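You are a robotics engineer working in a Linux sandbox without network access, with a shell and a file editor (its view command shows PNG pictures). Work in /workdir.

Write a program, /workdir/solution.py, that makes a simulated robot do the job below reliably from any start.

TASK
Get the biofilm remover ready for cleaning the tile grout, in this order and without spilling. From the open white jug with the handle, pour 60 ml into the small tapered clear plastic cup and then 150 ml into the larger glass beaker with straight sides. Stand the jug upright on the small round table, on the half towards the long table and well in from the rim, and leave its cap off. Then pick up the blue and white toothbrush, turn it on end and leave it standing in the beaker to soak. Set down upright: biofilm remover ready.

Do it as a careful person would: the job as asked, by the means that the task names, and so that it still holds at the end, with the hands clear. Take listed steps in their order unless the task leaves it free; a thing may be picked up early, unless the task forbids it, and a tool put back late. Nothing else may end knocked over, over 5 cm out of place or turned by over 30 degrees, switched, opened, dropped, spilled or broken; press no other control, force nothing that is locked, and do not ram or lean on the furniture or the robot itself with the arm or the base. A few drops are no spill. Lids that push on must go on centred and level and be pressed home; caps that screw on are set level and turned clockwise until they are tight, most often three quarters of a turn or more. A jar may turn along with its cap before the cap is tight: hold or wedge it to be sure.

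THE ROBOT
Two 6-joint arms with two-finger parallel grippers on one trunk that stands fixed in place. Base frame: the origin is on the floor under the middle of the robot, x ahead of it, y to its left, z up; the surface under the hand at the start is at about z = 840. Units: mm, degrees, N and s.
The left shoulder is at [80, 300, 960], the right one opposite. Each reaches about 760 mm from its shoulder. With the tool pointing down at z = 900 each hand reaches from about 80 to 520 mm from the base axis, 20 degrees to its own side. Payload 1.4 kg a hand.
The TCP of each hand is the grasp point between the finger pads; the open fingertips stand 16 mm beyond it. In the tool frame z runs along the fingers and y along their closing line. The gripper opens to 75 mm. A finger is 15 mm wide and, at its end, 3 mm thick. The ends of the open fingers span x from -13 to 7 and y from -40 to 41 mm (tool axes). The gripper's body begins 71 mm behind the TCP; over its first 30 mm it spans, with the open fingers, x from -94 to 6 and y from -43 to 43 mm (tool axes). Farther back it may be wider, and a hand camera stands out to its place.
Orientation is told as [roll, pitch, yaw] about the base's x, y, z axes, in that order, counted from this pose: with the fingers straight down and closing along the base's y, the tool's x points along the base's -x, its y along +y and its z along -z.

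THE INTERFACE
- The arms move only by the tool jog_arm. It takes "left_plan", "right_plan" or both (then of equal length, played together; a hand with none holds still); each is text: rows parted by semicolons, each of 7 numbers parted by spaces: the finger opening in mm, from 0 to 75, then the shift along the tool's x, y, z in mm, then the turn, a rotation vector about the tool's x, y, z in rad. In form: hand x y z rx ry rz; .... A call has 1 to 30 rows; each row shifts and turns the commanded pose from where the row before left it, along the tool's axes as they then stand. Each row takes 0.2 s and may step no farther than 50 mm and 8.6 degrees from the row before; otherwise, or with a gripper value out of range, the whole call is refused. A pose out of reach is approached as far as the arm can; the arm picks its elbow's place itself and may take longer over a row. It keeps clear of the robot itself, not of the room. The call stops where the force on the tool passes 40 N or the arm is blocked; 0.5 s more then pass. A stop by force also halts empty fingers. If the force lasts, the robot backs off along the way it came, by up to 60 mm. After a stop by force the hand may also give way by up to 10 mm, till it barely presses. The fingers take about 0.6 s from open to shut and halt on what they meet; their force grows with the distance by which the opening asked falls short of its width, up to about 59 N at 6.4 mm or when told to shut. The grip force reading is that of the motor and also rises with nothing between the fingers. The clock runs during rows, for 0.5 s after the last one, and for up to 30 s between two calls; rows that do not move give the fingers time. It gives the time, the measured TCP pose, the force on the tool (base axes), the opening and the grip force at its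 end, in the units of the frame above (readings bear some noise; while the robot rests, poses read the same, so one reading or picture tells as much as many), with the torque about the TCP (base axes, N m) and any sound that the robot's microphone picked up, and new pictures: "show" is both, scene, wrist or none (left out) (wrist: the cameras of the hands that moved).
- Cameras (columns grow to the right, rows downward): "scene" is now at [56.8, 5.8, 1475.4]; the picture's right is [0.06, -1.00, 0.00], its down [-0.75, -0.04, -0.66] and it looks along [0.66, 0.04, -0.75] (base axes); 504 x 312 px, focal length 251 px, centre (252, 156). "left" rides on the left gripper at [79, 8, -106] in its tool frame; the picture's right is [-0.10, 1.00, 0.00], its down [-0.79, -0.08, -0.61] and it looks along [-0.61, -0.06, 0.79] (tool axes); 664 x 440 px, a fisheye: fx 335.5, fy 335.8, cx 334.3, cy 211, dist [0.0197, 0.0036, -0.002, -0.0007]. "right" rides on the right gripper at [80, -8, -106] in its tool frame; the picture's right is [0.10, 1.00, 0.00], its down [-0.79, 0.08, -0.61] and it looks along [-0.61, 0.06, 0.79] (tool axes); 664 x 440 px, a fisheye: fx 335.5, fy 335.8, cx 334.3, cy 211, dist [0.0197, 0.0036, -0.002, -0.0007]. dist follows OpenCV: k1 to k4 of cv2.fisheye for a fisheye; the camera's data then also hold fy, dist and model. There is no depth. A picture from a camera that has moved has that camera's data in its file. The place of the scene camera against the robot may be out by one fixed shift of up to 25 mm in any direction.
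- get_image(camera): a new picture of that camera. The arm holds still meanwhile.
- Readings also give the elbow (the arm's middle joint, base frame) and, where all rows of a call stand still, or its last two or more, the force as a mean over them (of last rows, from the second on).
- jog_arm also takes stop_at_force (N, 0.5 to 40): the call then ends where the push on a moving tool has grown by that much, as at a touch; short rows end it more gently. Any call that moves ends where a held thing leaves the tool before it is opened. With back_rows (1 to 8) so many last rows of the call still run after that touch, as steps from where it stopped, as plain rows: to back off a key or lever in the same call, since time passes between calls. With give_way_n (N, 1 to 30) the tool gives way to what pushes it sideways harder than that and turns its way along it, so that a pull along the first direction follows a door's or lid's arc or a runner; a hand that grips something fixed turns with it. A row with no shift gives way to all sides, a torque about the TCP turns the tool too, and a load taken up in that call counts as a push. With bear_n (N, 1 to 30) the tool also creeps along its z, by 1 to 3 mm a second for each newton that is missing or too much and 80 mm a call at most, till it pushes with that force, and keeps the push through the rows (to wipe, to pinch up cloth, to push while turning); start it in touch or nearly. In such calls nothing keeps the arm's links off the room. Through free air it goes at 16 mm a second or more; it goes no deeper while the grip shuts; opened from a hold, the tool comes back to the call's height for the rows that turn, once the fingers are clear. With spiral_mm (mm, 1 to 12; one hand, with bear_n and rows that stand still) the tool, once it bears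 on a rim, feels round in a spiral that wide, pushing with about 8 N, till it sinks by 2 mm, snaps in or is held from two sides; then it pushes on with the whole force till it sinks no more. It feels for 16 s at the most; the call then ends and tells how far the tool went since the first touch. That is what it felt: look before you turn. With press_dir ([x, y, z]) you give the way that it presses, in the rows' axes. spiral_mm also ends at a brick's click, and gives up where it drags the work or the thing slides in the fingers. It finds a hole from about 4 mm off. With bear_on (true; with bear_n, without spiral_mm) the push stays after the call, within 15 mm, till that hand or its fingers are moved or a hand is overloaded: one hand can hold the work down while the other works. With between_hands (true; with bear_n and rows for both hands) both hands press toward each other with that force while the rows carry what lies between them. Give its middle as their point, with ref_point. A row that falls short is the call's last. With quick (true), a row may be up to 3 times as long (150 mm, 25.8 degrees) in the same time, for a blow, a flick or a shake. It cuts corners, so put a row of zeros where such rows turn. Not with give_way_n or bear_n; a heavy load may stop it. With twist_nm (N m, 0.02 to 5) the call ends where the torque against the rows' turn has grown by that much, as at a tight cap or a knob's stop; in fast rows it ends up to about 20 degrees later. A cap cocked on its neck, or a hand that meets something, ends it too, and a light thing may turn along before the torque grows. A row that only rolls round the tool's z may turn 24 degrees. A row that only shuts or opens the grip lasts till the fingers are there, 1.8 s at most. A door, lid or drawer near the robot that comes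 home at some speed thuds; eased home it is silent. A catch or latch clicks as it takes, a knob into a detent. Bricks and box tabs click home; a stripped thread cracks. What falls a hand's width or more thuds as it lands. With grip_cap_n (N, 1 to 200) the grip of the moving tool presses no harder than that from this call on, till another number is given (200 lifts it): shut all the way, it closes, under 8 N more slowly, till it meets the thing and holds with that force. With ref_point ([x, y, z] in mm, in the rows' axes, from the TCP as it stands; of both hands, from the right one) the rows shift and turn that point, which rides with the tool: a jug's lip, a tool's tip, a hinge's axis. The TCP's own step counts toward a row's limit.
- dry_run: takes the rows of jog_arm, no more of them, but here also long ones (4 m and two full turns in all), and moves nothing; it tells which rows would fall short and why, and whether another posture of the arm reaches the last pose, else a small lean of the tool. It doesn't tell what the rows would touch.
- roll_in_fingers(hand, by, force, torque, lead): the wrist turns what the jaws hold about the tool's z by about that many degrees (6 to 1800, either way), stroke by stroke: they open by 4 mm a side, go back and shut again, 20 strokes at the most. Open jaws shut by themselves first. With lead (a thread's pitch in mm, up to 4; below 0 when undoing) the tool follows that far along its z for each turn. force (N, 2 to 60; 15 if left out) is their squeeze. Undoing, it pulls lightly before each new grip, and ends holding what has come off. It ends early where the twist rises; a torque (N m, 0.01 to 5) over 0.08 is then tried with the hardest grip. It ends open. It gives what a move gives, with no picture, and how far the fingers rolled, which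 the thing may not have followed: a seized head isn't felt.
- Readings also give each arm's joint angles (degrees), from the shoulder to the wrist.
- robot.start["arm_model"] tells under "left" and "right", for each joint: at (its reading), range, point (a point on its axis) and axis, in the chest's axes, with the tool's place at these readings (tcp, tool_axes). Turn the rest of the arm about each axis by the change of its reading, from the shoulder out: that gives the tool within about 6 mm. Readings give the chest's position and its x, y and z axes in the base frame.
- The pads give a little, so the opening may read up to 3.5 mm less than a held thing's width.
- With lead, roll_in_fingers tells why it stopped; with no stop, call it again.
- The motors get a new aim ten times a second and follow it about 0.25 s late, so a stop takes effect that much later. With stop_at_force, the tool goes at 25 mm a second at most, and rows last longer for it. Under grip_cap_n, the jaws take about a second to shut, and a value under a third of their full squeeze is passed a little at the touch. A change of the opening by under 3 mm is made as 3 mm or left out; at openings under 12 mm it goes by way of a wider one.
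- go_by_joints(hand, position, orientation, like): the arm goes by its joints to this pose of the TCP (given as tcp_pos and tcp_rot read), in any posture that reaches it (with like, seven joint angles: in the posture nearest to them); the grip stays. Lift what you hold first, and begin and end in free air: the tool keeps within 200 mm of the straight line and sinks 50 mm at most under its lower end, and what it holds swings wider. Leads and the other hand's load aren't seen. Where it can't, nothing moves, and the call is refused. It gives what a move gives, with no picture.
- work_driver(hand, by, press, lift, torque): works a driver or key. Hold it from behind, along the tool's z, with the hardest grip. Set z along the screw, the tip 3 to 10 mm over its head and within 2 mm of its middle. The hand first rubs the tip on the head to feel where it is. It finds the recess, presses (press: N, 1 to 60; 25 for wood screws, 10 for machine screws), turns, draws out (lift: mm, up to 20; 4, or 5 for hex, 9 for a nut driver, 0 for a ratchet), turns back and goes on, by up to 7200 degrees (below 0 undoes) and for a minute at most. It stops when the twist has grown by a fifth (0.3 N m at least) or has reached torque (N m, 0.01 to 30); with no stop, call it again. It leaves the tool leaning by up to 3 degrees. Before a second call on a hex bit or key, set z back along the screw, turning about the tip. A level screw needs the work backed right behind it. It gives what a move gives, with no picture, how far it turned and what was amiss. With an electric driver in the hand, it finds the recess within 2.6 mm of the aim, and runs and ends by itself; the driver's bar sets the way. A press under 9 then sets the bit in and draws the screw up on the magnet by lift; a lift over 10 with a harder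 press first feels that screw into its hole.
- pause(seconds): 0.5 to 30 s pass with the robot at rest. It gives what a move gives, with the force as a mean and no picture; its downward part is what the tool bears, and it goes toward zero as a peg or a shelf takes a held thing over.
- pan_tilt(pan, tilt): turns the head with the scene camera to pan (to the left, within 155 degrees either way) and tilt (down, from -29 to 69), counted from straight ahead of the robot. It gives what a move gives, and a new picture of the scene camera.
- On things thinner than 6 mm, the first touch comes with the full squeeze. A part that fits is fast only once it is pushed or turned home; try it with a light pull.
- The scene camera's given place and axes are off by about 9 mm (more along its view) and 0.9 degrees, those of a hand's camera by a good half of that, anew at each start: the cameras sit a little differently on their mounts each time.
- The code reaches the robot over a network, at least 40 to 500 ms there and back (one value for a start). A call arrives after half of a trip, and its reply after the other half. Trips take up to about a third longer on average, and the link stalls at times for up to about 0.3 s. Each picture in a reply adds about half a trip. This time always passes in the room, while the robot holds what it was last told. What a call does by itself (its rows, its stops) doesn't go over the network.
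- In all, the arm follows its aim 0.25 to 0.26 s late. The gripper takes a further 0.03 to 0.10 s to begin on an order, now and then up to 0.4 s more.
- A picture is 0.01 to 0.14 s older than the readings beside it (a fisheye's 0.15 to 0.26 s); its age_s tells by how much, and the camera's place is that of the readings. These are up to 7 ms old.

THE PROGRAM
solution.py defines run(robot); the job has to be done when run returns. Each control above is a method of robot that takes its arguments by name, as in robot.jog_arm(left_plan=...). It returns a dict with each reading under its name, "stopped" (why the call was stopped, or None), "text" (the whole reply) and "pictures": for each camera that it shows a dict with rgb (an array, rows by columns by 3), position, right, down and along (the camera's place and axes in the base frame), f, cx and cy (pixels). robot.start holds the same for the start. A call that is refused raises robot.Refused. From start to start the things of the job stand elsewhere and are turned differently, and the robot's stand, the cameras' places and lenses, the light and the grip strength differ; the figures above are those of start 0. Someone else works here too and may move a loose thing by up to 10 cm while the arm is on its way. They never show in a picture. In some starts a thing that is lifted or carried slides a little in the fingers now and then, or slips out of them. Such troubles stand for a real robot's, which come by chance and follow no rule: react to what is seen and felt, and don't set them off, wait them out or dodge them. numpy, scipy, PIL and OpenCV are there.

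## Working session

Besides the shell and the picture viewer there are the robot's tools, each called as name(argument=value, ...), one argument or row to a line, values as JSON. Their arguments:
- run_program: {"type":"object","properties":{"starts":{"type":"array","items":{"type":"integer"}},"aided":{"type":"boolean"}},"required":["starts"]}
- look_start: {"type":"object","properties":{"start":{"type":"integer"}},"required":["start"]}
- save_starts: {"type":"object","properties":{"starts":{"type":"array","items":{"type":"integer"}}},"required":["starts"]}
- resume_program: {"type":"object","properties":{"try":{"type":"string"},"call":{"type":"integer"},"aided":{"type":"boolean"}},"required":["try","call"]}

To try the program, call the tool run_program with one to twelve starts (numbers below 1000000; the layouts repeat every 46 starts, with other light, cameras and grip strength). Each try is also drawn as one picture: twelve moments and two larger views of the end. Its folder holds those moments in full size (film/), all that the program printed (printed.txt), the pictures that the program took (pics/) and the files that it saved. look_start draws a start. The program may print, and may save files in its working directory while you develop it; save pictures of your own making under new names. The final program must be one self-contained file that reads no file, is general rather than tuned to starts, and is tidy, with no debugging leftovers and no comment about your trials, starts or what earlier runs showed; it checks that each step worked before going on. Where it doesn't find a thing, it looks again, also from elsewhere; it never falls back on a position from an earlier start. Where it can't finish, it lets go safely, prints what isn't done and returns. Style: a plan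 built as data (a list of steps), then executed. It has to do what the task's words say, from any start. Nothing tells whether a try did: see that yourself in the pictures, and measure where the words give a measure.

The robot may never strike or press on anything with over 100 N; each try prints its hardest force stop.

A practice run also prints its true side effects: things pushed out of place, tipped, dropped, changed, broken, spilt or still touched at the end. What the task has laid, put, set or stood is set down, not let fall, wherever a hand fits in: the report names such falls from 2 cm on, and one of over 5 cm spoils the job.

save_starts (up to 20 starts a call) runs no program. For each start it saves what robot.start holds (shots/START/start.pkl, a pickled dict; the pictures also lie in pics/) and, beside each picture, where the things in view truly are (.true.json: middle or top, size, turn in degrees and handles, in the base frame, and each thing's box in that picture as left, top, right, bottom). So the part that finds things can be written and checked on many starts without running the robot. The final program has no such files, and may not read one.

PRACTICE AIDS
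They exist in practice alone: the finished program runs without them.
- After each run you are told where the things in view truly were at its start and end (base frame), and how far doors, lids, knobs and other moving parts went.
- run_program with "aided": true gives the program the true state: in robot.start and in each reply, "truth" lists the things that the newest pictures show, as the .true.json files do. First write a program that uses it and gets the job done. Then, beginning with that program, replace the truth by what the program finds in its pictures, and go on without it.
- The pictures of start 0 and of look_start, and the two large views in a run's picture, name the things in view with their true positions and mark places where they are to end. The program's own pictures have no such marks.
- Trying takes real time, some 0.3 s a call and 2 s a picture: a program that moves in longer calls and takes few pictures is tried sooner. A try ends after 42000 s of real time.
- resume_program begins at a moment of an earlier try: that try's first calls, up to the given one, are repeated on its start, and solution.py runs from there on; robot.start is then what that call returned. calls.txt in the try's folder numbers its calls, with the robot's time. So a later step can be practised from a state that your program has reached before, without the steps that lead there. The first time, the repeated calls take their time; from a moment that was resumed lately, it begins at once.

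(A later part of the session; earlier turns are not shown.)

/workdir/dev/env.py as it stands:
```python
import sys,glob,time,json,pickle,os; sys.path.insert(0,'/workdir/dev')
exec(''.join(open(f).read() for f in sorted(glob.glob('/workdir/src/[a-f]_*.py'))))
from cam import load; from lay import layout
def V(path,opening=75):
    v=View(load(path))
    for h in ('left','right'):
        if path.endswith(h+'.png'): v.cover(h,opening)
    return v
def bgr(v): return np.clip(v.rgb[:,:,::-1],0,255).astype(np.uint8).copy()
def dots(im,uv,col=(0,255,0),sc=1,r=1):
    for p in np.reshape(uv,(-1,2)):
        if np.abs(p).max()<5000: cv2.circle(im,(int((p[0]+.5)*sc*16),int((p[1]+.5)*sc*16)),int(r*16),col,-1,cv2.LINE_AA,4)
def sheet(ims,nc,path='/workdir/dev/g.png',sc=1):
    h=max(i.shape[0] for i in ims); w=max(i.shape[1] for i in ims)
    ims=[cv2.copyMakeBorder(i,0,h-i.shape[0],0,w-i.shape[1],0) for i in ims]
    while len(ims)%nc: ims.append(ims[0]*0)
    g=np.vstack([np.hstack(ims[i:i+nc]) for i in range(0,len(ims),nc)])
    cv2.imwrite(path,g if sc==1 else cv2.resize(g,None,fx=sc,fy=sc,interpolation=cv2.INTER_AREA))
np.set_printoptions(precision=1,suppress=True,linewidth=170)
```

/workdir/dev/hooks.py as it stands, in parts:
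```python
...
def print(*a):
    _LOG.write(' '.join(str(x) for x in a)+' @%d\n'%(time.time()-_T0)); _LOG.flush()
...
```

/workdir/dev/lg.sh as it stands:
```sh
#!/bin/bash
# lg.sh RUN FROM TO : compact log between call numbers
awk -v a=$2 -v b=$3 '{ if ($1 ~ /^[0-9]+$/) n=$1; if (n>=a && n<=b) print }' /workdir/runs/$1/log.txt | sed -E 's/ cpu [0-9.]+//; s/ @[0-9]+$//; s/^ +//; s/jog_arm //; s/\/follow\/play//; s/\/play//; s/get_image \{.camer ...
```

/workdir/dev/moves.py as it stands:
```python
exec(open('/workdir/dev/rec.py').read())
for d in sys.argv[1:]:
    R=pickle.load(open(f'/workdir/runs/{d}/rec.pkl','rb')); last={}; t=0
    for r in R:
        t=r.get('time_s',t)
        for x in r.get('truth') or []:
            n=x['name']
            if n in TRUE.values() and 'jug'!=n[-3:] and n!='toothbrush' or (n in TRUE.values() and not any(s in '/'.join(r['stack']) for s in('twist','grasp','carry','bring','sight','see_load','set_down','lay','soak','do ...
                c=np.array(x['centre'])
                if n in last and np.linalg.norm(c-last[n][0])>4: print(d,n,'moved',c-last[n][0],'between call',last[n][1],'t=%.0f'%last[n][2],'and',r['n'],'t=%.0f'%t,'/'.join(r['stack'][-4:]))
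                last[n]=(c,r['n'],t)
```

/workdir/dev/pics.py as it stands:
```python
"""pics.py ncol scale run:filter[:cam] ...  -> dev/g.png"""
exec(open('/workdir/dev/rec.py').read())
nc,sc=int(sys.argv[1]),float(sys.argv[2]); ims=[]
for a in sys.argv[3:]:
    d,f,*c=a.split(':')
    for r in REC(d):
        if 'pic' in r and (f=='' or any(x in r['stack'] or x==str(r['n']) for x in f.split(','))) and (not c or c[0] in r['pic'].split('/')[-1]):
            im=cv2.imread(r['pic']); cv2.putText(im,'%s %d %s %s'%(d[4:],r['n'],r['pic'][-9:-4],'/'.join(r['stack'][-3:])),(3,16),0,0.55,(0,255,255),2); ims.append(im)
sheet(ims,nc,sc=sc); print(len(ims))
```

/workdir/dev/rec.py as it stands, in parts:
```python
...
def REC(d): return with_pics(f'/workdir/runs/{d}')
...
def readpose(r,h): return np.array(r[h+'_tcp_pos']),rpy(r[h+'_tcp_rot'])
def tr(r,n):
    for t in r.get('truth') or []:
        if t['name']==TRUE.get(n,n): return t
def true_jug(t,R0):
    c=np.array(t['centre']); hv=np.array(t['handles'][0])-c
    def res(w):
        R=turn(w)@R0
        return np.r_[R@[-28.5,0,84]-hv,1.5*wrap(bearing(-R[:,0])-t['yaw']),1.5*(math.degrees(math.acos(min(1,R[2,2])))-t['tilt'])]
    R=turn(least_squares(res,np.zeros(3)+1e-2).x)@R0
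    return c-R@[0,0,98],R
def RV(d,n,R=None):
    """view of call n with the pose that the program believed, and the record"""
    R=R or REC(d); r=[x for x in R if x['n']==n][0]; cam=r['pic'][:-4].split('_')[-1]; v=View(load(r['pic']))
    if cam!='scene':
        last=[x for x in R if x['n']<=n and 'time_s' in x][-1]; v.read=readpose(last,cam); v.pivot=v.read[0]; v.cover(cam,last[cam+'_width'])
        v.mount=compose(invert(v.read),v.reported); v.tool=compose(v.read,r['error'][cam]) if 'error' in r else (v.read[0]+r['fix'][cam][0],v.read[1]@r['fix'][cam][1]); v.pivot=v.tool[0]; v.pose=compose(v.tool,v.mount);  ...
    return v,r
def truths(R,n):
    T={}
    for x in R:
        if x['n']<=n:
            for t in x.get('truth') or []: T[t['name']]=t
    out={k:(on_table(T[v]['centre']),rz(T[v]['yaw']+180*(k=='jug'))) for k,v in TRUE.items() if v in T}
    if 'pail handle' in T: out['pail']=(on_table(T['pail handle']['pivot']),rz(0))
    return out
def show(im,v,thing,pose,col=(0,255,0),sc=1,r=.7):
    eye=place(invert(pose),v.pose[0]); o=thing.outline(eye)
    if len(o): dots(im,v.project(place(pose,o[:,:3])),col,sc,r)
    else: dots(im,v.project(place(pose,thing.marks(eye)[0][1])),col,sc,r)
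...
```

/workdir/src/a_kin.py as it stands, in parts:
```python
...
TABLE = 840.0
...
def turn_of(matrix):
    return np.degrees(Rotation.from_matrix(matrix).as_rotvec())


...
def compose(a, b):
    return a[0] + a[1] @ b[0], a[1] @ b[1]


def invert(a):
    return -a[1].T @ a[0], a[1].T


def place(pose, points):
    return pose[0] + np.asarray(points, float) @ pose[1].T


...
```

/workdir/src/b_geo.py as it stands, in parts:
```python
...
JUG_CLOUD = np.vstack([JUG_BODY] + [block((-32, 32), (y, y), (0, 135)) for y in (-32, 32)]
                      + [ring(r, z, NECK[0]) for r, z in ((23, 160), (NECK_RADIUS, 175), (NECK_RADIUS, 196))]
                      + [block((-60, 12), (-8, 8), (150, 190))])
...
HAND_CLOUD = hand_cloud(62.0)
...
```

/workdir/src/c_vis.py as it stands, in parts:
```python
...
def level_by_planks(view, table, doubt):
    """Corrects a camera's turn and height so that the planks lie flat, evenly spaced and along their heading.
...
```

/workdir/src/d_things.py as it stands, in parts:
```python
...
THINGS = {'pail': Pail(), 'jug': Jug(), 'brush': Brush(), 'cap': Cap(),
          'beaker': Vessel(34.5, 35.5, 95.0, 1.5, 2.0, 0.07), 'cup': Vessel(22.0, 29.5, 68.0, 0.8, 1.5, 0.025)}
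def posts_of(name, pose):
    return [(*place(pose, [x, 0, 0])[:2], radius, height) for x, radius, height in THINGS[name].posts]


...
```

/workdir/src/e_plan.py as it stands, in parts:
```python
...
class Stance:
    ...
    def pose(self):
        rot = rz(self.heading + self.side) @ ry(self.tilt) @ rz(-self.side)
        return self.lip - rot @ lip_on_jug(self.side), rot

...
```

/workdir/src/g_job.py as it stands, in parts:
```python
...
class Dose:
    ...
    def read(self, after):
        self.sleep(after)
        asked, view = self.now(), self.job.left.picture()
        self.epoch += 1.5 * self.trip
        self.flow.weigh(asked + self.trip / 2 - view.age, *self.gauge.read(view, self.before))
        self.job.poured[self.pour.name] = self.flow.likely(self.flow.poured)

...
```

View /workdir/dev/g.png

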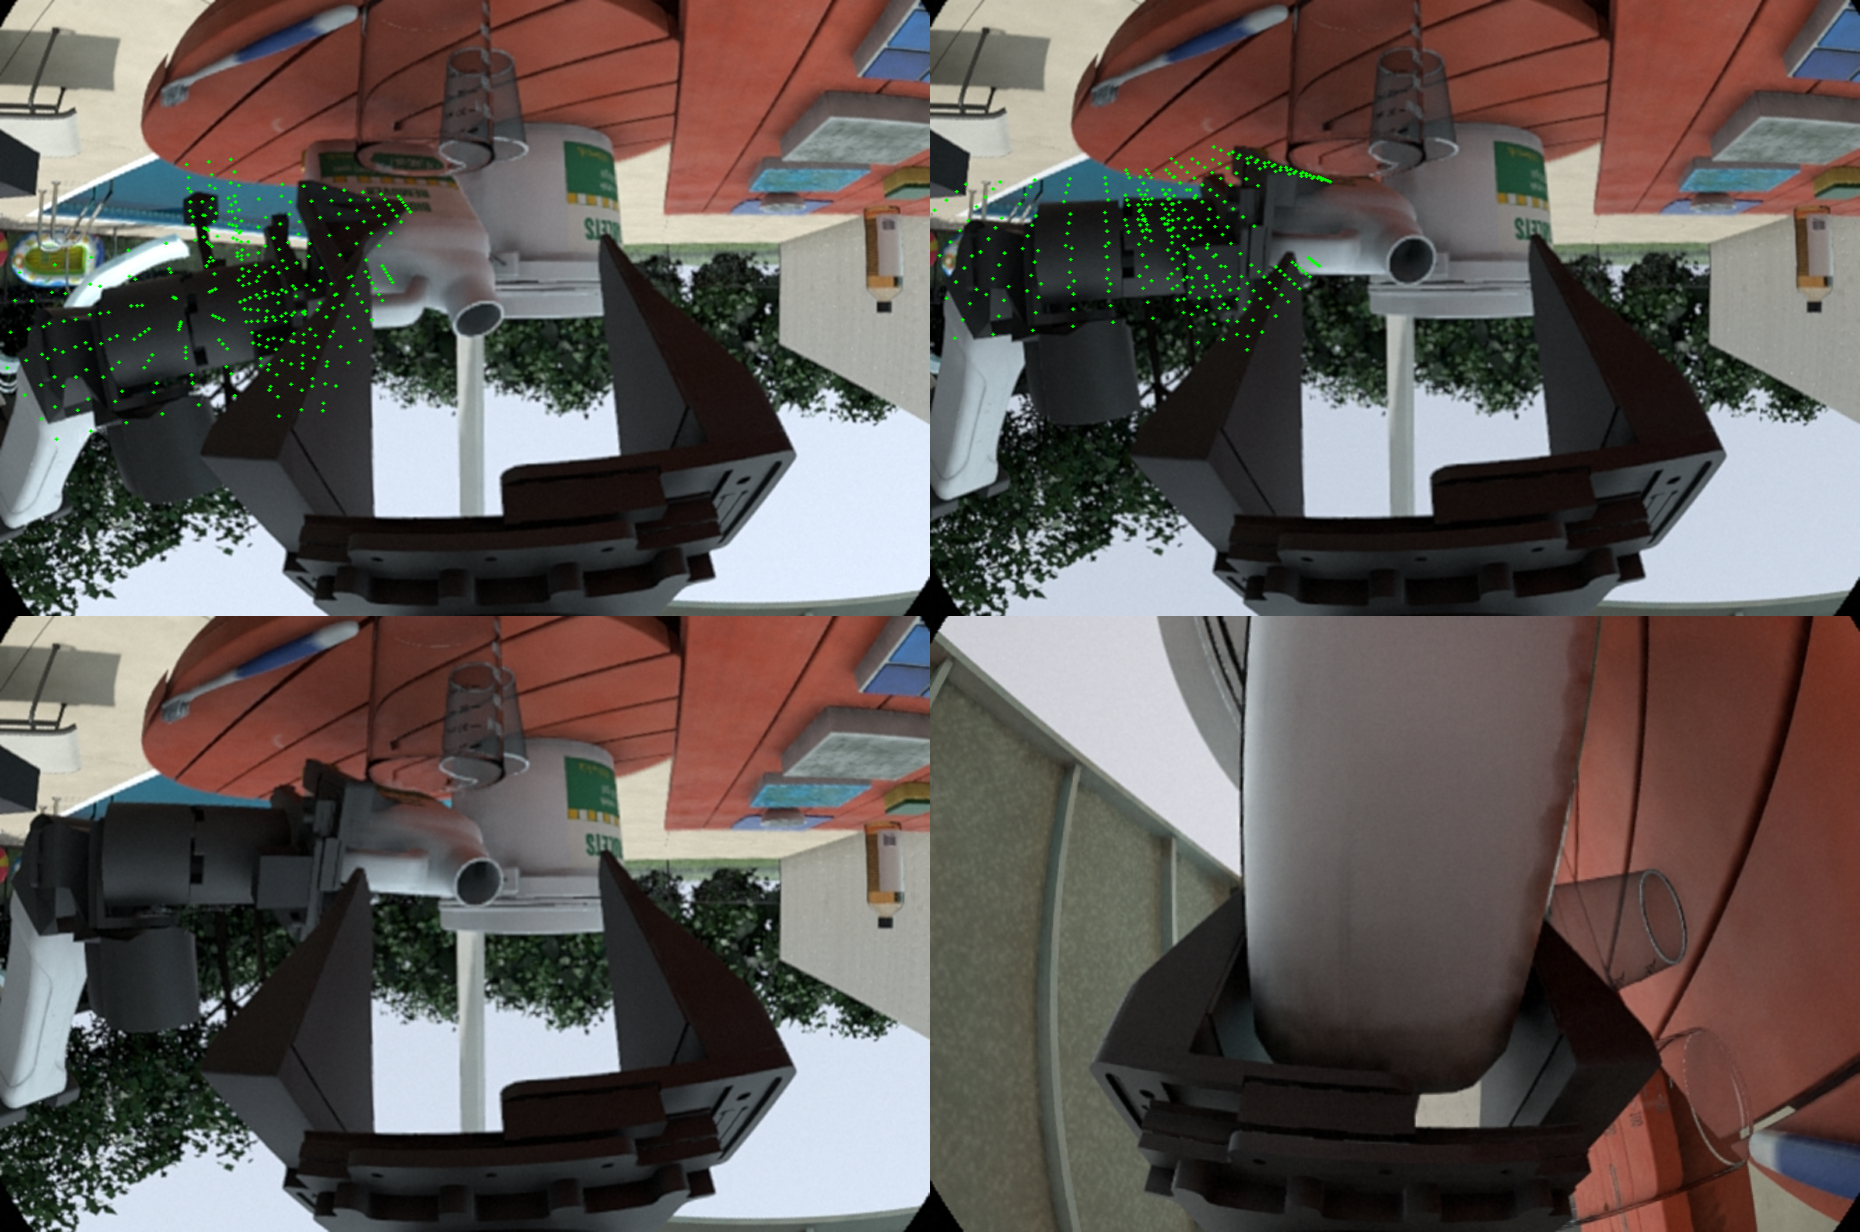

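```bash
cd /workdir && sed -n 1,58p src/b_geo.py; grep -n "Vessel(" src/d_things.py; python3 - <<'E'
exec(open('/workdir/dev/rec.py').read())
R=REC('026_start1')
for n in (72,79,91):
    r=[x for x in R if x['n']==n+1][0]; t=tr([x for x in R if x['n']==n][0],'jug')
    last=[x for x in R if x['n']<=n and 'time_s' in x][-1]; rd=readpose(last,'right'); off,tw=r['fix']['right']; tool=(rd[0]+off,rd[1]@tw)
    jb=compose(tool,invert(r['grip'])); jt=true_jug(t,jb[1]); tt=compose(jt,r['grip'])
    T=truths(R,n); b=T['beaker'][0]
    print(n,'tool true',tt[0],'read',rd[0],'beaker',b, tr([x for x in R if x['n']==n][0],'beaker'))
    for nm,c,loc in (('hand',place(tt,HAND_CLOUD),HAND_CLOUD),('jug',place(jt,JUG_CLOUD),JUG_CLOUD)):
        for v in ('beaker','cup'):
            x,y,rad,h=posts_of(v,T[v])[0]
            d=np.hypot(np.maximum(np.hypot(c[:,0]-x,c[:,1]-y)-rad,0),np.maximum(c[:,2]-TABLE-h,0)); k=d.argmin(); print('  ',nm,v,'%.0f'%d[k],c[k],loc[k])
        print('  low',c[:,2].min()-TABLE)
E
```

```text
# ---------------------------------------------------------------- shapes

def block(x, y, z, step=16.0):
    axes = [np.linspace(a, b, int(abs(b - a) / step) + 2) for a, b in (x, y, z)]
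    return np.stack(np.meshgrid(*axes), -1).reshape(-1, 3)


def ring(radius, z, x=0.0, count=16):
    angle = (np.arange(count) + 0.5) * 2 * np.pi / count
    return np.c_[x + radius * np.cos(angle), radius * np.sin(angle), np.full(count, float(z))]


def rounded(inset, z, count=16):
    """The jug's section, a rectangle with round corners, so far inside its full size."""
    corner = 15.0 - inset / 2
    points = ring(corner, z, count=count)
    return points + np.sign(points) * [63.5 - inset - corner, 31.7 - inset - corner, 0]


# The small table's frame lies in the middle of its oval top, with x towards the long table.
OVAL = np.array([345.0, 250.0])
LONG_TABLE_EDGE = 260.0


def inside(table, points):
    """About how far points lie within the small table's rim."""
    local = place(invert(table), points)[..., :2]
    size = np.linalg.norm(local / OVAL, axis=-1) + 1e-9
    return (1 - size) * size / (np.linalg.norm(local / OVAL ** 2, axis=-1) + 1e-12)


# The jug's frame stands in the middle of its foot, with x towards the spout.
NECK = np.array([39.4, 0.0, 196.0])
NECK_RADIUS = 17.9
JUG_BODY = np.vstack([rounded(0, z) for z in np.linspace(0, 135, 10)])
JUG_CLOUD = np.vstack([JUG_BODY] + [block((-32, 32), (y, y), (0, 135)) for y in (-32, 32)]
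                      + [ring(r, z, NECK[0]) for r, z in ((23, 160), (NECK_RADIUS, 175), (NECK_RADIUS, 196))]
                      + [block((-60, 12), (-8, 8), (150, 190))])
JUG_MASS_CENTRE = np.array([0.0, 0.0, 55.0])
JUG_FOOT = JUG_CLOUD[JUG_CLOUD[:, 2] == 0]
BRUSH_TIP = np.array([95.0, 0.0, 4.0])
BRUSH_CLOUD = np.c_[np.linspace(-95, 95, 12), np.zeros(12), np.full(12, 5.0)]
HAND_BODY = np.vstack([block((-94, 7), (-44, 44), (-101, -71), 24), block((-78, -10), (-34, 34), (-240, -101), 24),
                       block((7, 60), (-12, 12), (-118, -98), 24), block((60, 100), (-22, 22), (-126, -90), 24)])
WIDE_OPEN, NECK_OPENING, BRUSH_OPENING = 75.0, 52.0, 38.0


def hand_cloud(opening):
    """Points on the fingers, the gripper's body and its camera, in the tool's frame."""
    fingers = [[x, side * (opening / 2 + 3 + 19 * t), 16 - 87 * t] for t in np.linspace(0, 1, 7)
               for x in np.linspace(-13 - 81 * t, 7, 6) for side in (-1, 1)]
    return np.vstack([fingers, HAND_BODY])


HAND_CLOUD = hand_cloud(62.0)

76:class Vessel(Thing):
190:          'beaker': Vessel(34.5, 35.5, 95.0, 1.5, 2.0, 0.07), 'cup': Vessel(22.0, 29.5, 68.0, 0.8, 1.5, 0.025)}
72 tool true [ 615.4 -100.4  946.5] read [ 620.1 -104.2  961.8] beaker [622.  31. 840.] {'name': 'lab beaker', 'centre': [622.0, 31.0, 888.0], 'size': [75.0, 71.0, 95.0], 'yaw': 135.0, 'tilt': 0, 'foot_top_z': [840.0, 935.0]}
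   hand beaker 13 [580.1   3.4 935.2] [-80.5  49.8 -56.5]
   hand cup 38 [623.8 -62.6 922.3] [-26.5  37.2   1.5]
  low 54.04215920132026
   jug beaker 44 [622.2 -29.8 971.9] [-16.8   8.  190. ]
   jug cup 25 [671.3 -72.1 929.8] [ 32.  32. 135.]
  low 35.58921859358986
79 tool true [613.9 -99.7 946.9] read [ 616.6 -101.1  961.5] beaker [626.  32. 840.] {'name': 'lab beaker', 'centre': [626.0, 32.0, 887.0], 'size': [75.0, 71.0, 95.0], 'yaw': 134.0, 'tilt': 0, 'foot_top_z': [840.0, 935.0]}
   hand beaker 14 [582.5   5.3 934.6] [-80.5  49.8 -56.5]
   hand cup 37 [624.4 -62.2 923. ] [-26.5  37.2   1.5]
  low 51.23804597107585
   jug beaker 45 [622.4 -29.3 972.5] [-16.8   8.  190. ]
   jug cup 27 [671.2 -73.3 931.8] [ 32.  32. 135.]
  low 35.0894815284762
91 tool true [ 613.1 -100.4  947.7] read [ 616.1 -102.9  956.3] beaker [626.  32. 840.] {'name': 'lab beaker', 'centre': [626.0, 32.0, 888.0], 'size': [75.0, 71.0, 95.0], 'yaw': 134.0, 'tilt': 0, 'foot_top_z': [840.0, 935.0]}
   hand beaker 14 [582.9   4.8 934.3] [-80.5  49.8 -56.5]
   hand cup 38 [624.  -63.3 923.4] [-26.5  37.2   1.5]
  low 52.188585979531126
   jug beaker 45 [622.3 -29.9 972.6] [-16.8   8.  190. ]
   jug cup 29 [670.8 -74.8 932.5] [ 32.  32. 135.]
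  low 36.65507177672487
```

```bash
cd /workdir && cat > dev/hh.sh <<'E'
#!/bin/bash
# hh.sh RUN : headline log with call numbers
awk '{ if ($1 ~ /^[0-9]+$/) n=$1; if ($0 ~ /##|Stopped|ready|STOPPED|REFUSED/) print n, $0 }' /workdir/runs/$1/log.txt | sed -E 's/ cpu [0-9.]+//; s/ +\. [a-z_]+ / /; s/ @[0-9]+$//; s/\[ +/[/g; s/  +/ /g; s/## //; s/lip ahead.aside.z/lip/; s/true lip-vessel/at/; s/believed-true/err/; s/ trip [0-9.]+//' | cut -c1-${2:-140}
E
chmod +x dev/hh.sh; dev/hh.sh 026_start5 | head -70; python3 dev/moves.py 026_start5 | head -12
```

```text
 survey ()
10 take_jug ()
24 pour ('cup', 60.0)
26 WATCH cup az 115 dist 291 high 132 far redness [10.9 12.8 9. -1.2 -3. ]
26 PLAN cup side 90 heading -2 lip z 89 onset 76.3 grip [-18. -3.3 111.8]
39 LIP cup at [-0.5 4.2 180.5] err [-1.8 -0.5 -0.9] tilt 45.4 true 45.1 turn err [-0.7 -2.5 -0.2]
42 LIP cup at [3.1 4.5 180.7] err [-0.9 -3.6 -1.4] tilt 43.0 true 43.0 turn err [-0.2 -1.3 -0.9]
45 LIP cup at [0.9 2.6 127. ] err [-0.3 -6.3 -0.2] tilt 68.6 true 67.3 turn err [-1.3 -1.8 1.9]
51 TIP 72.5 got 69.9 true 68.0 lip [-1.8 -6.3 129.3]
52 READ t 79.75 tilt 69.9 best 89 (0.05) poured 0.0 [0 1] stream 0.0 onset 75.7 k 1.14
53 TIP 73.9 got 70.3 true 68.1 lip [-1.8 -6.4 129.2]
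54 READ t 81.34 tilt 70.3 best 0 (0.04) poured 0.0 [0 0] stream 0.0 onset 76.2 k 1.14
55 TIP 74.3 got 70.9 true 69.0 lip [-1.5 -5.4 129.5]
56 READ t 82.95 tilt 70.9 best 4 (0.04) poured 0.0 [0 3] stream 0.0 onset 74.8 k 1.13
57 TIP 74.5 got 71.2 true 69.0 lip [-1.5 -5.4 129.5]
58 READ t 84.45 tilt 71.2 best 4 (0.04) poured 2.5 [0 7] stream 1.5 onset 69.7 k 1.10
59 TIP 73.9 got 71.2 true 68.2 lip [-2.7 -5.6 132.1]
60 READ t 86.03 tilt 71.2 best -1 (0.04) poured 0.0 [0 2] stream 0.0 onset 75.7 k 1.13
61 TIP 75.2 got 71.4 true 68.2 lip [-2.7 -5.6 132.1]
62 READ t 87.63 tilt 71.4 best -2 (0.04) poured 0.0 [0 0] stream 0.0 onset 76.2 k 1.14
63 TIP 75.4 got 71.8 true 68.9 lip [-2.2 -5. 132.4]
64 READ t 89.25 tilt 71.8 best -2 (0.06) poured 0.0 [0 0] stream 0.0 onset 76.3 k 1.14
65 TIP 75.8 got 72.6 true 69.2 lip [-2.4 -4.5 132.9]
66 READ t 90.75 tilt 72.6 best -2 (0.04) poured 0.0 [0 0] stream 0.0 onset 76.4 k 1.14
67 TIP 76.6 got 73.5 true 70.4 lip [-1.4 -5. 131.7]
68 READ t 92.34 tilt 73.5 best 0 (0.04) poured 0.0 [0 0] stream 0.0 onset 76.5 k 1.13
69 TIP 77.5 got 74.6 true 71.3 lip [-0.1 -5. 132. ]
70 READ t 93.94 tilt 74.6 best 0 (0.04) poured 0.0 [0 0] stream 0.0 onset 76.8 k 1.13
71 TIP 78.6 got 75.4 true 72.1 lip [0.2 -5. 132.3]
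72 READ t 95.54 tilt 75.4 best 0 (0.04) poured 0.0 [0 0] stream 0.0 onset 77.1 k 1.13
73 TIP 79.4 got 76.0 true 72.2 lip [0.2 -4.4 134.8]
74 READ t 97.05 tilt 76.0 best -2 (0.15) poured 0.0 [0 0] stream 0.0 onset 77.5 k 1.12
75 TIP 80.0 got 77.2 true 73.2 lip [1.4 -5. 134.1]
76 READ t 98.63 tilt 77.2 best 54 (0.12) poured 1.4 [0 4] stream 2.9 onset 75.4 k 1.12
77 TIP 79.4 got 75.7 true 72.0 lip [0.3 -4.4 133.3]
78 READ t 100.23 tilt 75.7 best -2 (0.03) poured 0.0 [0 3] stream 0.0 onset 77.1 k 1.10
79 TIP 79.7 got 77.4 true 73.2 lip [1.4 -4.9 134.1]
80 READ t 101.73 tilt 77.4 best -2 (0.05) poured 0.0 [0 1] stream 0.0 onset 78.2 k 1.12
81 TIP 81.4 got 79.3 true 75.1 lip [1.8 -5.2 133.3]
82 READ t 103.36 tilt 79.3 best -2 (0.04) poured 0.0 [0 1] stream 0.1 onset 79.0 k 1.11
83 TIP 82.5 got 80.7 true 76.0 lip [2.9 -5. 135.3]
84 READ t 104.95 tilt 80.7 best -2 (0.04) poured 0.0 [0 1] stream 0.3 onset 80.2 k 1.10
85 85 t=107.4 go_by_joints right _move2/move/jump [647.1, -115.5, 957.0] w 60.7 F [-7.4, -5.4, 1.5] STOPPED stopped (right hand): the arm wa
85 TROUBLE the jug met something on its way
127 TROUBLE the brush was not found
144 TROUBLE the pail was not found
144 Stopped: the pail was not found. Not done: pour 60 ml into the cup; pour 150 ml into the beaker; stand the jug on the small table; after
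146 END
026_start5 lab beaker moved [7. 1. 1.] between call 50 t=78 and 51 t=80 bring/_move2/move/jump
026_start5 dosing cup moved [ 7. 26.  0.] between call 85 t=107 and 86 t=109 bring/_move2/move/jump
026_start5 lab beaker moved [ -8. -17. -14.] between call 85 t=107 and 86 t=109 bring/_move2/move/jump
026_start5 dosing cup moved [15. 41.  0.] between call 86 t=109 and 87 t=109 carry/g/see_load/picture
026_start5 lab beaker moved [14. -2. -1.] between call 86 t=109 and 87 t=109 carry/g/see_load/picture
026_start5 lab beaker moved [-6.  3.  0.] between call 87 t=109 and 88 t=110 bring/_move2/move/jump
026_start5 biofilm remover jug moved [58. 46.  0.] between call 12 t=30 and 110 t=138 see/look_at/look/picture
026_start5 toothbrush moved [-429.  -47. -797.] between call 12 t=30 and 110 t=138 see/look_at/look/picture
```

```bash
cd /workdir && dev/hh.sh 026_start12 | head -44; python3 dev/moves.py 026_start12 | head -8; echo; dev/hh.sh 026_start8 | head -60; python3 dev/moves.py 026_start8 | head
```

```text
 survey ()
10 take_jug ()
25 pour ('cup', 60.0)
27 WATCH cup az 128 dist 322 high 229 far redness [25.9 18. 11.9 4.1 -2.1]
27 PLAN cup side 90 heading -2 lip z 89 onset 76.3 grip [-15.1 2.8 115.8]
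32 DROPPED
60 WATCH cup az 135 dist 311 high 225 far redness [13. 13. 9.7 4.2 -3.2]
60 PLAN cup side 90 heading 3 lip z 89 onset 76.3 grip [-8.2 1.7 114.5]
71 LIP cup at [10.4 -10.4 186.5] err [-71.5 44.6 2.6] tilt 44.7 true 45.9 turn err [1.3 -2.6 0.9]
83 WATCH cup az 127 dist 293 high 168 far redness [15.3 17.4 14.3 11.7 2.4]
85 WATCH cup az 127 dist 300 high 160 far redness [15.8 17.2 13.6 9.5 9.6]
85 PLAN cup side 90 heading 3 lip z 89 onset 76.3 grip [-8.6 2.5 126.1]
98 LIP cup at [9.8 2.4 182.7] err [2.3 -2. 0.1] tilt 45.4 true 46.1 turn err [0.7 -1.1 0.2]
101 LIP cup at [-0.5 3. 177.7] err [3. -4.1 0.3] tilt 44.0 true 44.2 turn err [0.2 -0.2 0.5]
104 LIP cup at [-2.9 2.7 126.8] err [0.6 -1.2 -3.2] tilt 66.2 true 66.1 turn err [-0.1 -0.7 0.1]
110 TIP 70.3 got 70.3 true 70.0 lip [3.2 1.1 96.5]
111 READ t 149.35 tilt 70.3 best 0 (0.04) poured 0.0 [0 0] stream 0.0 onset 76.2 k 1.14
112 TIP 74.3 got 74.3 true 74.1 lip [3.7 0.9 100.2]
113 READ t 150.64 tilt 74.3 best 0 (0.04) poured 0.0 [0 0] stream 0.0 onset 76.5 k 1.13
114 TIP 78.3 got 78.3 true 78.0 lip [0.6 0.7 90.9]
115 READ t 151.96 tilt 78.3 best 65 (0.25) poured 3.2 [1 22] stream 11.1 onset 74.6 k 1.18
116 READ t 152.32 tilt 78.3 best 7 (0.79) poured 6.1 [3 10] stream 8.8 onset 74.9 k 1.11
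117 TIP 79.4 got 79.5 true 79.2 lip [1.4 0.2 94.4]
118 READ t 153.44 tilt 79.5 best 69 (0.63) poured 21.2 [13 29] stream 15.7 onset 74.5 k 1.14
119 READ t 153.81 tilt 79.5 best 69 (0.82) poured 28.0 [21 75] stream 14.8 onset 74.3 k 1.17
120 READ t 154.18 tilt 79.5 best 71 (0.69) poured 41.8 [27 80] stream 16.8 onset 73.6 k 1.23
121 TIP 69.5 got 69.9 true 70.1 lip [5.9 2.2 98.3]
122 READ t 155.93 tilt 69.9 best 71 (0.56) poured 45.4 [35 90] stream 0.0 onset 73.9 k 1.20
123 READ t 156.55 tilt 69.9 best 69 (0.62) poured 69.6 [39 79] stream 0.0 onset 73.6 k 1.25
124 READ t 157.12 tilt 69.9 best 71 (0.58) poured 70.8 [65 75] stream 0.0 onset 73.2 k 1.27
134 pour ('beaker', 150.0)
146 TROUBLE the beaker was not found again
173 173 t=226.4 jog_arm left travel/follow/play [556.6, -42.2, 887.4] w 75.1 F [5.5, -5.4, 1.0] STOPPED stopped in row 4 (left hand): the fo
173 TROUBLE the left arm met something on its way
213 WATCH beaker az 148 dist 647 high 324 far redness [4.3 3.4 3.2 3.7 0.9]
215 WATCH beaker az 148 dist 647 high 325 far redness [4.5 3.4 2.8 4.2 1. ]
215 PLAN beaker side 90 heading -11 lip z 116 onset 78.4 grip [-27.9 4. 132.7]
230 TROUBLE the jug is not seen over the beaker
255 Stopped: the jug is not seen over the beaker. Not done: pour 150 ml into the beaker; stand the jug on the small table; after; pick up th
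257 END
026_start12 biofilm remover jug moved [ 96. -37.   0.] between call 12 t=28 and 38 t=70 _run_code/_att2/attempt/survey
026_start12 lab beaker moved [-14.   6.   7.] between call 144 t=181 and 145 t=183 look_at/travel/follow/play
026_start12 lab beaker moved [ -6350.     67. -60867.] between call 146 t=183 and 147 t=188 stand_jug/travel/follow/play
026_start12 biofilm remover jug moved [-26.  85.   0.] between call 45 t=91 and 165 t=206 see/look_at/look/picture
026_start12 biofilm remover jug moved [-9. -9.  0.] between call 186 t=262 and 198 t=281 see/look_at/look/picture
026_start12 dosing cup moved [ 25. -15.   0.] between call 217 t=306 and 218 t=307 bring/_move2/move/jump
026_start12 dosing cup moved [17. -9.  0.] between call 219 t=307 and 220 t=309 bring/_move2/move/jump
026_start12 dosing cup moved [-5. -8.  5.] between call 227 t=313 and 228 t=314 bring/_move2/move/jump

 survey ()
10 take_jug ()
78 pour ('cup', 60.0)
80 WATCH cup az 125 dist 401 high 177 far redness [-53.1 6.6 10.1 6. -2.4]
80 TROUBLE there is no way to pour into the cup
120 WATCH cup az 124 dist 400 high 184 far redness [-55.6 -9.4 15.1 5.6 -3.3]
122 WATCH cup az 125 dist 408 high 147 far redness [18.3 5.9 4.1 -0. 1. ]
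122 TROUBLE there is no way to pour into the cup
147 TROUBLE the jug cannot be reached by its neck
147 Stopped: the jug cannot be reached by its neck. Not done: pour 60 ml into the cup; pour 150 ml into the beaker; stand the jug on the sma
149 END
026_start8 biofilm remover jug moved [ -5. -11.   0.] between call 12 t=30 and 26 t=55 see/look_at/look/picture
026_start8 biofilm remover jug moved [ 3. 21.  0.] between call 31 t=62 and 44 t=83 see/look_at/look/picture
026_start8 biofilm remover jug moved [  2. -10.   0.] between call 46 t=86 and 59 t=103 see/look_at/look/picture
026_start8 biofilm remover jug moved [10. 17.  0.] between call 66 t=116 and 95 t=156 see/look_at/look/picture
026_start8 dosing cup moved [4. 3. 0.] between call 125 t=223 and 126 t=224 bring/_move2/move/jump
026_start8 biofilm remover jug moved [42. 52.  0.] between call 105 t=185 and 137 t=236 see/look_at/look/picture
```

```bash
cd /workdir && dev/lg.sh 026_start12 134 147 130; python3 dev/pics.py 2 0.9 026_start12:137,139,141,143,144,145,146:left; dev/lg.sh 026_start8 78 82 130
```

```text
134 IMG right carry/g/see_load/picture
. locate jug 0.87 moved [-0.1 -0.4 -0.2] turn [-0.1 -0.2 -0.1]
. see_load True grip [-8.5 2.7 127. ] pivot [-0.2 11.7 1.4]
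## pour ('beaker', 150.0)
135 t=169.0 left travel [632.3, 107.1, 933.7] w 75.1 
136 IMG left g/watch/look/picture
. planks 0.71 turn [1. 3.4 3.7] shift [-16.9 5.2 36.4]
. match [-7.9 38.4 0. ] 0.25
. search beaker 0.21 err [13.8 -65.3] 
. nudge beaker 0.06 moved [-1.1 -4.4] err [-4.4 -5.4] 
. find beaker False 
137 t=171.8 left travel [525.7, 120.0, 970.7] w 75.1 
138 IMG left watch/look_at/look/picture
. planks 0.00 turn [0.5 2.5 4.4] shift [-14.3 0.9 23.6]
. match [-23.5 -16.9 0. ] 0.09
. search beaker 0.20 err [114.3 -71.2] 
. find beaker True err [114.3 -71.2] 
139 t=175.7 left travel [660.3, 94.8, 967.3] w 75.1 
140 IMG left g/watch/look/picture
. planks 0.73 turn [2.4 1. 4.8] shift [-19.1 3.3 42.3]
. match [-32.2 27.3 0. ] 0.71
. nudge pail 0.35 moved [-7.4 5.9] err [-11.9 3.5] 
. nudge brush 0.84 moved [-21.6 -23. ] err [-23.8 -27.4] 1
. nudge cap 0.07 moved [8.1 3.2] err [-3.1 24.8] 
. nudge beaker 0.02 moved [14.9 -13.7] err [129.2 -84.9] 
. nudge cup 0.34 moved [-0.4 -0.7] err [-2. -3.7] 
. search beaker 0.17 err [25.8 -122. ] 
. nudge beaker -0.01 moved [11. -8.8] err [125.4 -79.9] 
. find beaker False 
141 t=178.2 left travel [652.2, 48.2, 933.7] w 75.1 
142 IMG left watch/look_at/look/picture
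. planks 0.00 turn [3.1 1. 4.3] shift [-48.7 27.9 28.8]
. match [-11.3 -5.5 0. ] 0.46
. search beaker 0.29 err [120.6 -61.9] 
. find beaker True err [120.6 -61.9] 
143 t=181.4 left travel [660.4, 47.8, 945.7] w 75.1 
144 IMG left g/watch/look/picture
. planks 0.00 turn [2.9 1.2 4.4] shift [-48.8 28. 20.1]
. match [14.5 -22.3 0. ] 1.33
. search beaker 0.21 err [0.5 -12.7] 
. nudge beaker 0.08 moved [6.7 5.9] err [127.4 -56.1] 
. find beaker False 
145 t=183.4 left travel [666.1, 52.3, 919.5] w 75.1 
146 IMG left watch/look_at/look/picture
. planks 0.00 turn [2.8 1.3 4.5] shift [-34.4 5.5 14.7]
. match [-37.4 39.5 0. ] 0.61
. search beaker 0.18 err [-48.8 -511. ] 
. find beaker False 
## TROUBLE the beaker was not found again
147 t=187.8 left travel [385.9, 294.6, 940.2] w 75.1 
2
78 IMG right carry/g/see_load/picture
. locate jug 0.84 moved [0.5 1.8 3.1] turn [0. -0.3 0. ]
. see_load True grip [-17.9 -3.2 126.7] pivot [-0.2 0.3 0.5]
## pour ('cup', 60.0)
79 t=135.7 left travel [623.9, 83.5, 1017.2] w 75.1 
80 IMG left g/watch/look/picture
. planks 0.00 turn [-2.1 -0.3 -1.8] shift [-3.4 -0.8 -6.7]
. match [40.2 -28.7 0. ] 0.52
. search cup 0.34 err [-2.3 -52.6] 
. nudge cup 0.04 moved [3. -0.] err [-7.7 8.6] 
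. find cup True err [-2.3 -52.6] 
. locate cup 0.35 moved [-0.7 0.8 0.8] turn 
. watch ## WATCH cup az 125 dist 401 high 177 far redness [-53.1 6.6 10.1 6. -2.4]
## TROUBLE there is no way to pour into the cup
81 t=141.1 left travel [310.7, 382.9, 1033.7] w 75.1 
82 t=142.8 go_by_joints right _move2/move/jump [603.1, -211.3, 1034.7] w 60.2 
```

View /workdir/dev/g.png

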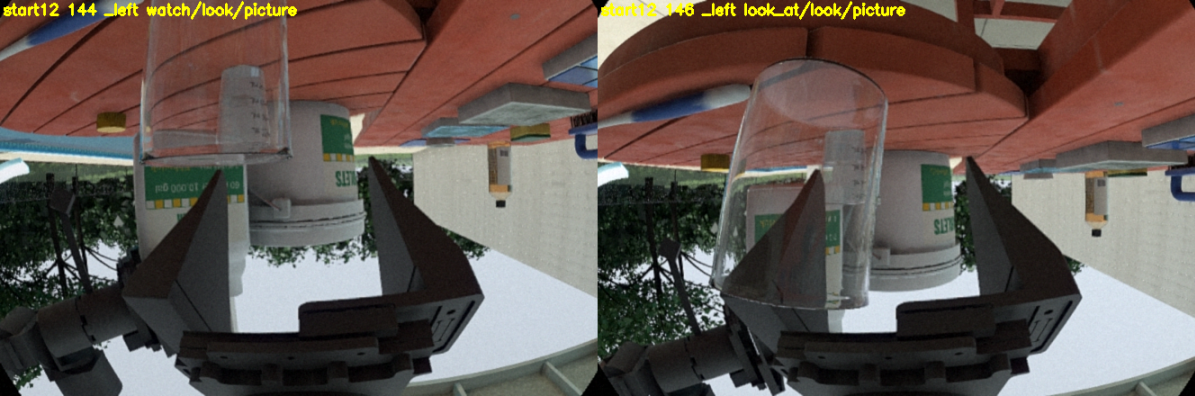

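```bash
cd /workdir && python3 - <<'E'
exec(open('/workdir/dev/rec.py').read())
ims=[]
for d,ns in (('026_start12',(136,138,140)),('026_start8',(80,120,122))):
  R=REC(d)
  for n in ns:
    v,r=RV(d,n,R); im=bgr(v); T=truths(R,n)
    for k in ('beaker','cup','pail'): show(im,v,THINGS[k],r['places'][k],(0,255,0))
    flat=level_by_planks(v,r['table'],3.0)
    for k in ('beaker','cup','pail'): show(im,v,THINGS[k],r['places'][k],(255,255,0))
    print(n,flat,v.pose[0],r['fix']['left'][0],turn_of(r['fix']['left'][1]))
    ims.append(im[::-1,::-1].copy())
sheet(ims,3)
E
cat src/c_vis.py
```

```text
136 0.7083333333333334 [582.1 241.3 973.5] [-9.   7.7 -1.4] [-0.2 -2.5 -1. ]
138 0.0 [ 431.6  218.8 1040.6] [-9.   7.7 19.2] [-1.1  2.1 -4.5]
140 0.7291666666666666 [585.8 218.5 993. ] [-9.   7.7 11.5] [-1.1  2.1 -4.5]
80 0.9833333333333333 [ 537.8  185.3 1049.1] [-6.6 -3.4 -2.3] [ 2.1 -1.8  0.3]
120 0.9875 [ 541.2  188.3 1053.2] [-9.2 -7.2 -1.6] [ 1.9 -1.6  0.1]
122 0.7291666666666666 [601.8 188.6 988.6] [-10.6  -7.5  -1.5] [ 1.6 -1.7  0.4]


# ---------------------------------------------------------------- pictures

PLANK, PLANK_SKEW = 72.6, 18.6


def blur(image, sigma):
    return cv2.GaussianBlur(image, (0, 0), sigma)


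def unit(vectors):
    return vectors / (np.linalg.norm(vectors, axis=-1, keepdims=True) + 1e-9)


def lookup(image, uv):
    """Image values at pixel positions of any shape; zero outside the picture."""
    flat = uv.reshape(-1, 2).astype(np.float32)
    rows = np.zeros(((len(flat) // 1024 + 1) * 1024, 2), np.float32)
    rows[:len(flat)] = flat
    values = cv2.remap(image, rows.reshape(-1, 1024, 2), None, cv2.INTER_LINEAR)
    return values.reshape(len(rows), -1)[:len(flat)].reshape(uv.shape[:-1] + image.shape[2:])


class View:
    """A picture with its camera. `pose` starts as the robot reports it and can be corrected from what is seen."""

    def __init__(self, picture, pivot=None):
        self.rgb = np.asarray(picture['rgb'], np.float32)
        axes = np.array([picture['right'], picture['down'], picture['along']], float).T
        self.pose = self.reported = (np.array(picture['position'], float), Rotation.from_matrix(axes).as_matrix())
        self.pivot = self.pose[0] if pivot is None else pivot
        self.focal = np.array([picture['f'], picture.get('fy', picture['f'])])
        self.centre = np.array([picture['cx'], picture['cy']]) - 0.5
        self.lens = picture.get('dist') if picture.get('model') == 'fisheye' else None
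        self.age = picture.get('age_s', 0.0)
        self.open = np.ones(self.rgb.shape[:2], np.float32)
        self.fields = {}

    def bend(self, angle):
        k, square = self.lens, angle * angle
        return angle * (1 + square * (k[0] + square * (k[1] + square * (k[2] + square * k[3]))))

    def pixels(self, local):
        """Pixel positions of points given in the camera's frame."""
        if self.lens is None:
            scale = 1 / np.maximum(local[..., 2:], 1.0)
        else:
            off = np.hypot(local[..., :1], local[..., 1:2]) + 1e-6
            scale = self.bend(np.minimum(np.arctan2(off, local[..., 2:]), 1.5)) / off
        return self.centre + self.focal * scale * local[..., :2]

    def project(self, points):
        return self.pixels((points - self.pose[0]) @ self.pose[1])

    def rays(self, uv):
        """Directions, in the camera's frame, of pixel positions."""
        flat = (uv - self.centre) / self.focal
        off = np.linalg.norm(flat, axis=-1, keepdims=True) + 1e-9
        angle = np.arctan(off) if self.lens is None else off
        for _ in range(0 if self.lens is None else 3):
            angle = angle * off / self.bend(angle)
        return np.concatenate([flat / off * np.sin(angle), np.cos(angle)], -1)

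    def ground(self, uv, height=0.0):
        """Where the rays through pixels meet a level plane; very far away for those that do not."""
        rays = self.rays(uv) @ self.pose[1].T
        return self.pose[0] + rays * (self.pose[0][2] - TABLE - height) / np.maximum(-rays[..., 2:], 1e-3)

    def field(self, name):
        if name not in self.fields:
            self.fields[name] = getattr(self, 'make_' + name)().astype(np.float32)
        return self.fields[name]

    def make_red(self):
        r, g, _ = cv2.split(blur(self.rgb, 0.7))
        return np.clip(((r - g) / (r + g + 12) - 0.12) / 0.16, 0, 1)

    def make_blue(self):
        r, g, b = cv2.split(blur(self.rgb, 0.6))
        return np.clip((b - np.maximum(r, g)) / (b + r + 12) / 0.14, 0, 1)

    def make_yellow(self):
        r, g, b = cv2.split(blur(self.rgb, 0.6))
        return np.clip(((g - b) / (g + b + 12) - 0.22) / 0.15, 0, 1) * (r > g)

    def make_green(self):
        r, g, b = cv2.split(blur(self.rgb, 0.6))
        return np.clip(((g - np.maximum(r, b)) / (g + r + 12) - 0.04) / 0.08, 0, 1)

    def make_pale(self):
        r, g, b = cv2.split(blur(self.rgb, 0.6))
        high, low = np.maximum(np.maximum(r, g), b), np.minimum(np.minimum(r, g), b)
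        return np.clip((0.24 - (high - low) / (high + low + 12)) / 0.12, 0, 1) * np.clip(high / 25 - 1, 0, 1)

    def make_light(self):
        return np.log(self.rgb + 14)

    def make_edges(self):
        """Edge strength against the surroundings, with its direction as a doubled angle."""
        smooth = blur(self.field('light'), 0.7)
        gx, gy = (cv2.Scharr(smooth, -1, *order) / 32 for order in ((1, 0), (0, 1)))
        xx, yy, xy = ((a * b).mean(2) for a, b in ((gx, gx), (gy, gy), (gx, gy)))
        level = np.maximum(blur(xx + yy, 2.0) * 1.5, xx + yy) + 0.014 ** 2
        return np.dstack([xx - yy, 2 * xy]) / level[..., None] * self.open[..., None]

    def edges(self, sigma):
        if sigma not in self.fields:
            self.fields[sigma] = blur(self.field('edges'), sigma) * math.hypot(1.2, sigma) / 1.2
        return self.fields[sigma]

    def cover(self, hand, opening):
        """Blinds the parts of a hand's picture that show its own gripper."""
        side = 1 if hand == 'left' else -1
        axes = np.array([[-0.10 * side, 1.0, 0.0], [-0.79, -0.08 * side, -0.61], [-0.61, -0.06 * side, 0.79]]).T
        inner = opening / 2 - 2
        parts = [block((-94, 10), (-66, 66), (-72, -66), 12)]
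        parts += [np.array([[x, way * (inner + y), z] for x, y, z in
                            ((9, 0, 18), (-15, 0, 18), (9, 7, 18), (9, 0, -70), (9, 30, -70), (-94, 0, -70),
                             (-94, 30, -70))]) for way in (-1, 1)]
        for part in parts:
            self.blind(self.pixels((part - CAMERA_ON_TOOL[hand]) @ axes))

    def blind(self, uv):
        hull = cv2.convexHull(uv.astype(np.int32))
        cv2.fillConvexPoly(self.open, hull, 0.0)
        cv2.polylines(self.open, [hull], True, 0.0, 5)
        self.fields = {}


def refine(score, start, spread, rounds=8, count=160):
    """Climbs to the nearest peak of a score that takes many parameter sets at once."""
    random = np.random.default_rng(0)
    middle, shape = np.array(start, float), np.diag(np.square(np.array(spread, float)))
    for _ in range(rounds):
        tries = middle + random.standard_normal((count, len(middle))) @ np.linalg.cholesky(shape).T
        best = tries[np.argsort(-score(tries))[:count // 8]]
        shape = 0.25 * shape + 0.75 * (best - middle).T @ (best - middle) / len(best)
        middle = best.mean(0)
    return middle, float(score(middle[None])[0])


def plank_marks(view):
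    """Pixels on the dark gaps between red planks, and pixels a little further along each gap."""
    smooth = blur(view.field('light')[..., 0], 1.1)
    xx, yy, xy = (cv2.Sobel(smooth, -1, *order) / 4 for order in ((2, 0), (0, 2), (1, 1)))
    depth = (xx + yy) / 2 + np.hypot((xx - yy) / 2, xy)
    v, u = np.nonzero((depth > 0.018) & (view.open > 0))
    angle = 0.5 * np.arctan2(2 * xy[v, u], xx[v, u] - yy[v, u])
    uv, across = np.c_[u, v].astype(float), np.c_[np.cos(angle), np.sin(angle)]
    before, here, after = (lookup(depth, uv + k * across) for k in (-1, 0, 1))
    sides = [lookup(view.field('red'), uv + k * across) for k in (-5, 5)]
    keep = (here > before) & (here >= after) & (np.minimum(*sides) > 0.8)
    uv += across * np.clip(0.5 * (before - after) / (before - 2 * here + after - 1e-9), -1, 1)[:, None]
    return uv[keep], (uv + 2 * across[:, ::-1] * [1, -1])[keep]


def plank_heading(view, table):
    """Azimuth of the small table's planks, from a camera whose pose is about right."""
    points = view.ground(plank_marks(view)[0])
    points = points[inside(table, points) > 10][:, :2]
    azimuths = bearing(table[1][:, 0]) + PLANK_SKEW + np.arange(-25, 25, 0.2)
    across = points @ np.array([np.sin(np.radians(azimuths)), -np.cos(np.radians(azimuths))])
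    strength = [np.abs(np.exp(2j * np.pi * across / (PLANK * k)).sum(0)) for k in np.arange(0.94, 1.07, 0.01)]
    return float(azimuths[np.max(strength, axis=0).argmax()])


def level_by_planks(view, table, doubt):
    """Corrects a camera's turn and height so that the planks lie flat, evenly spaced and along their heading.

    `doubt` is how far, in degrees, the pose may be out. Returns how well the planks tell the pose (0 = not at all).
    """
    marks = [view.rays(uv) @ view.pose[1].T for uv in plank_marks(view)]
    eye, high = view.pose[0], view.pose[0][2] - TABLE
    along, across = (table[1] @ rz(PLANK_SKEW)).T[:2]
    spots = [ray * high / np.maximum(-ray[:, 2:], 1e-3) for ray in marks]
    keep = ((marks[0][:, 2] < -0.17) & (inside(table, eye + spots[0]) > -40)
            & (np.abs(unit(spots[1] - spots[0]) @ along) > 0.92))
    rays = marks[0][keep]
    if len(rays) < 60:
        return 0.0
    rays = rays[np.linspace(0, len(rays) - 1, min(len(rays), 240)).astype(int)]
    limits = np.array([doubt, doubt, doubt, 3.0 + doubt])

    def phases(sets):
        turned = np.einsum('nij,mj->nmi', turn(sets[:, :3]), rays)
        return (turned @ across) * (high + sets[:, 3:4]) / np.maximum(-turned[..., 2], 0.05) * 2 * np.pi / PLANK

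    def score(sets):
        return np.abs(np.exp(1j * phases(sets)).mean(1)) - 0.01 * np.square(sets / limits).sum(1)

    sets = np.random.default_rng(0).standard_normal((2500, 4)) * limits
    best = max((refine(score, start, limits / 3, 6, 80) for start in sets[np.argsort(-score(sets))[:4]]),
               key=lambda found: found[1])[0]
    reach = high / -(rays @ turn(best[:3]).T)[:, 2]
    pixel = np.maximum(reach / view.focal[0] * np.hypot(1, reach / high * np.abs(rays @ across)), 0.5)

    def misses(p):
        return np.angle(np.exp(1j * (phases(p[None])[0] - p[4]))) * PLANK / (2 * np.pi) / pixel

    start = np.r_[best, np.angle(np.exp(1j * phases(best[None])).mean())]
    for scale in (3.0, 1.0):
        start = least_squares(lambda p: np.r_[misses(p), p[:4] / limits * 2], start, loss='cauchy', f_scale=scale).x
    good = np.abs(misses(start)) < 1.5
    lines = np.round((phases(start[None])[0] - start[4])[good] / (2 * np.pi))
    if good.mean() < 0.5 or np.linalg.norm(start[:3]) > 3 * doubt or np.sum(np.unique(lines, return_counts=True)[1] >= 8) < 3:
        return 0.0
    swung = view.pivot + turn(start[:3]) @ (eye - view.pivot)
    view.pose = (np.r_[swung[:2], eye[2] + start[3]], turn(start[:3]) @ view.pose[1])
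    return float(good.mean())
```

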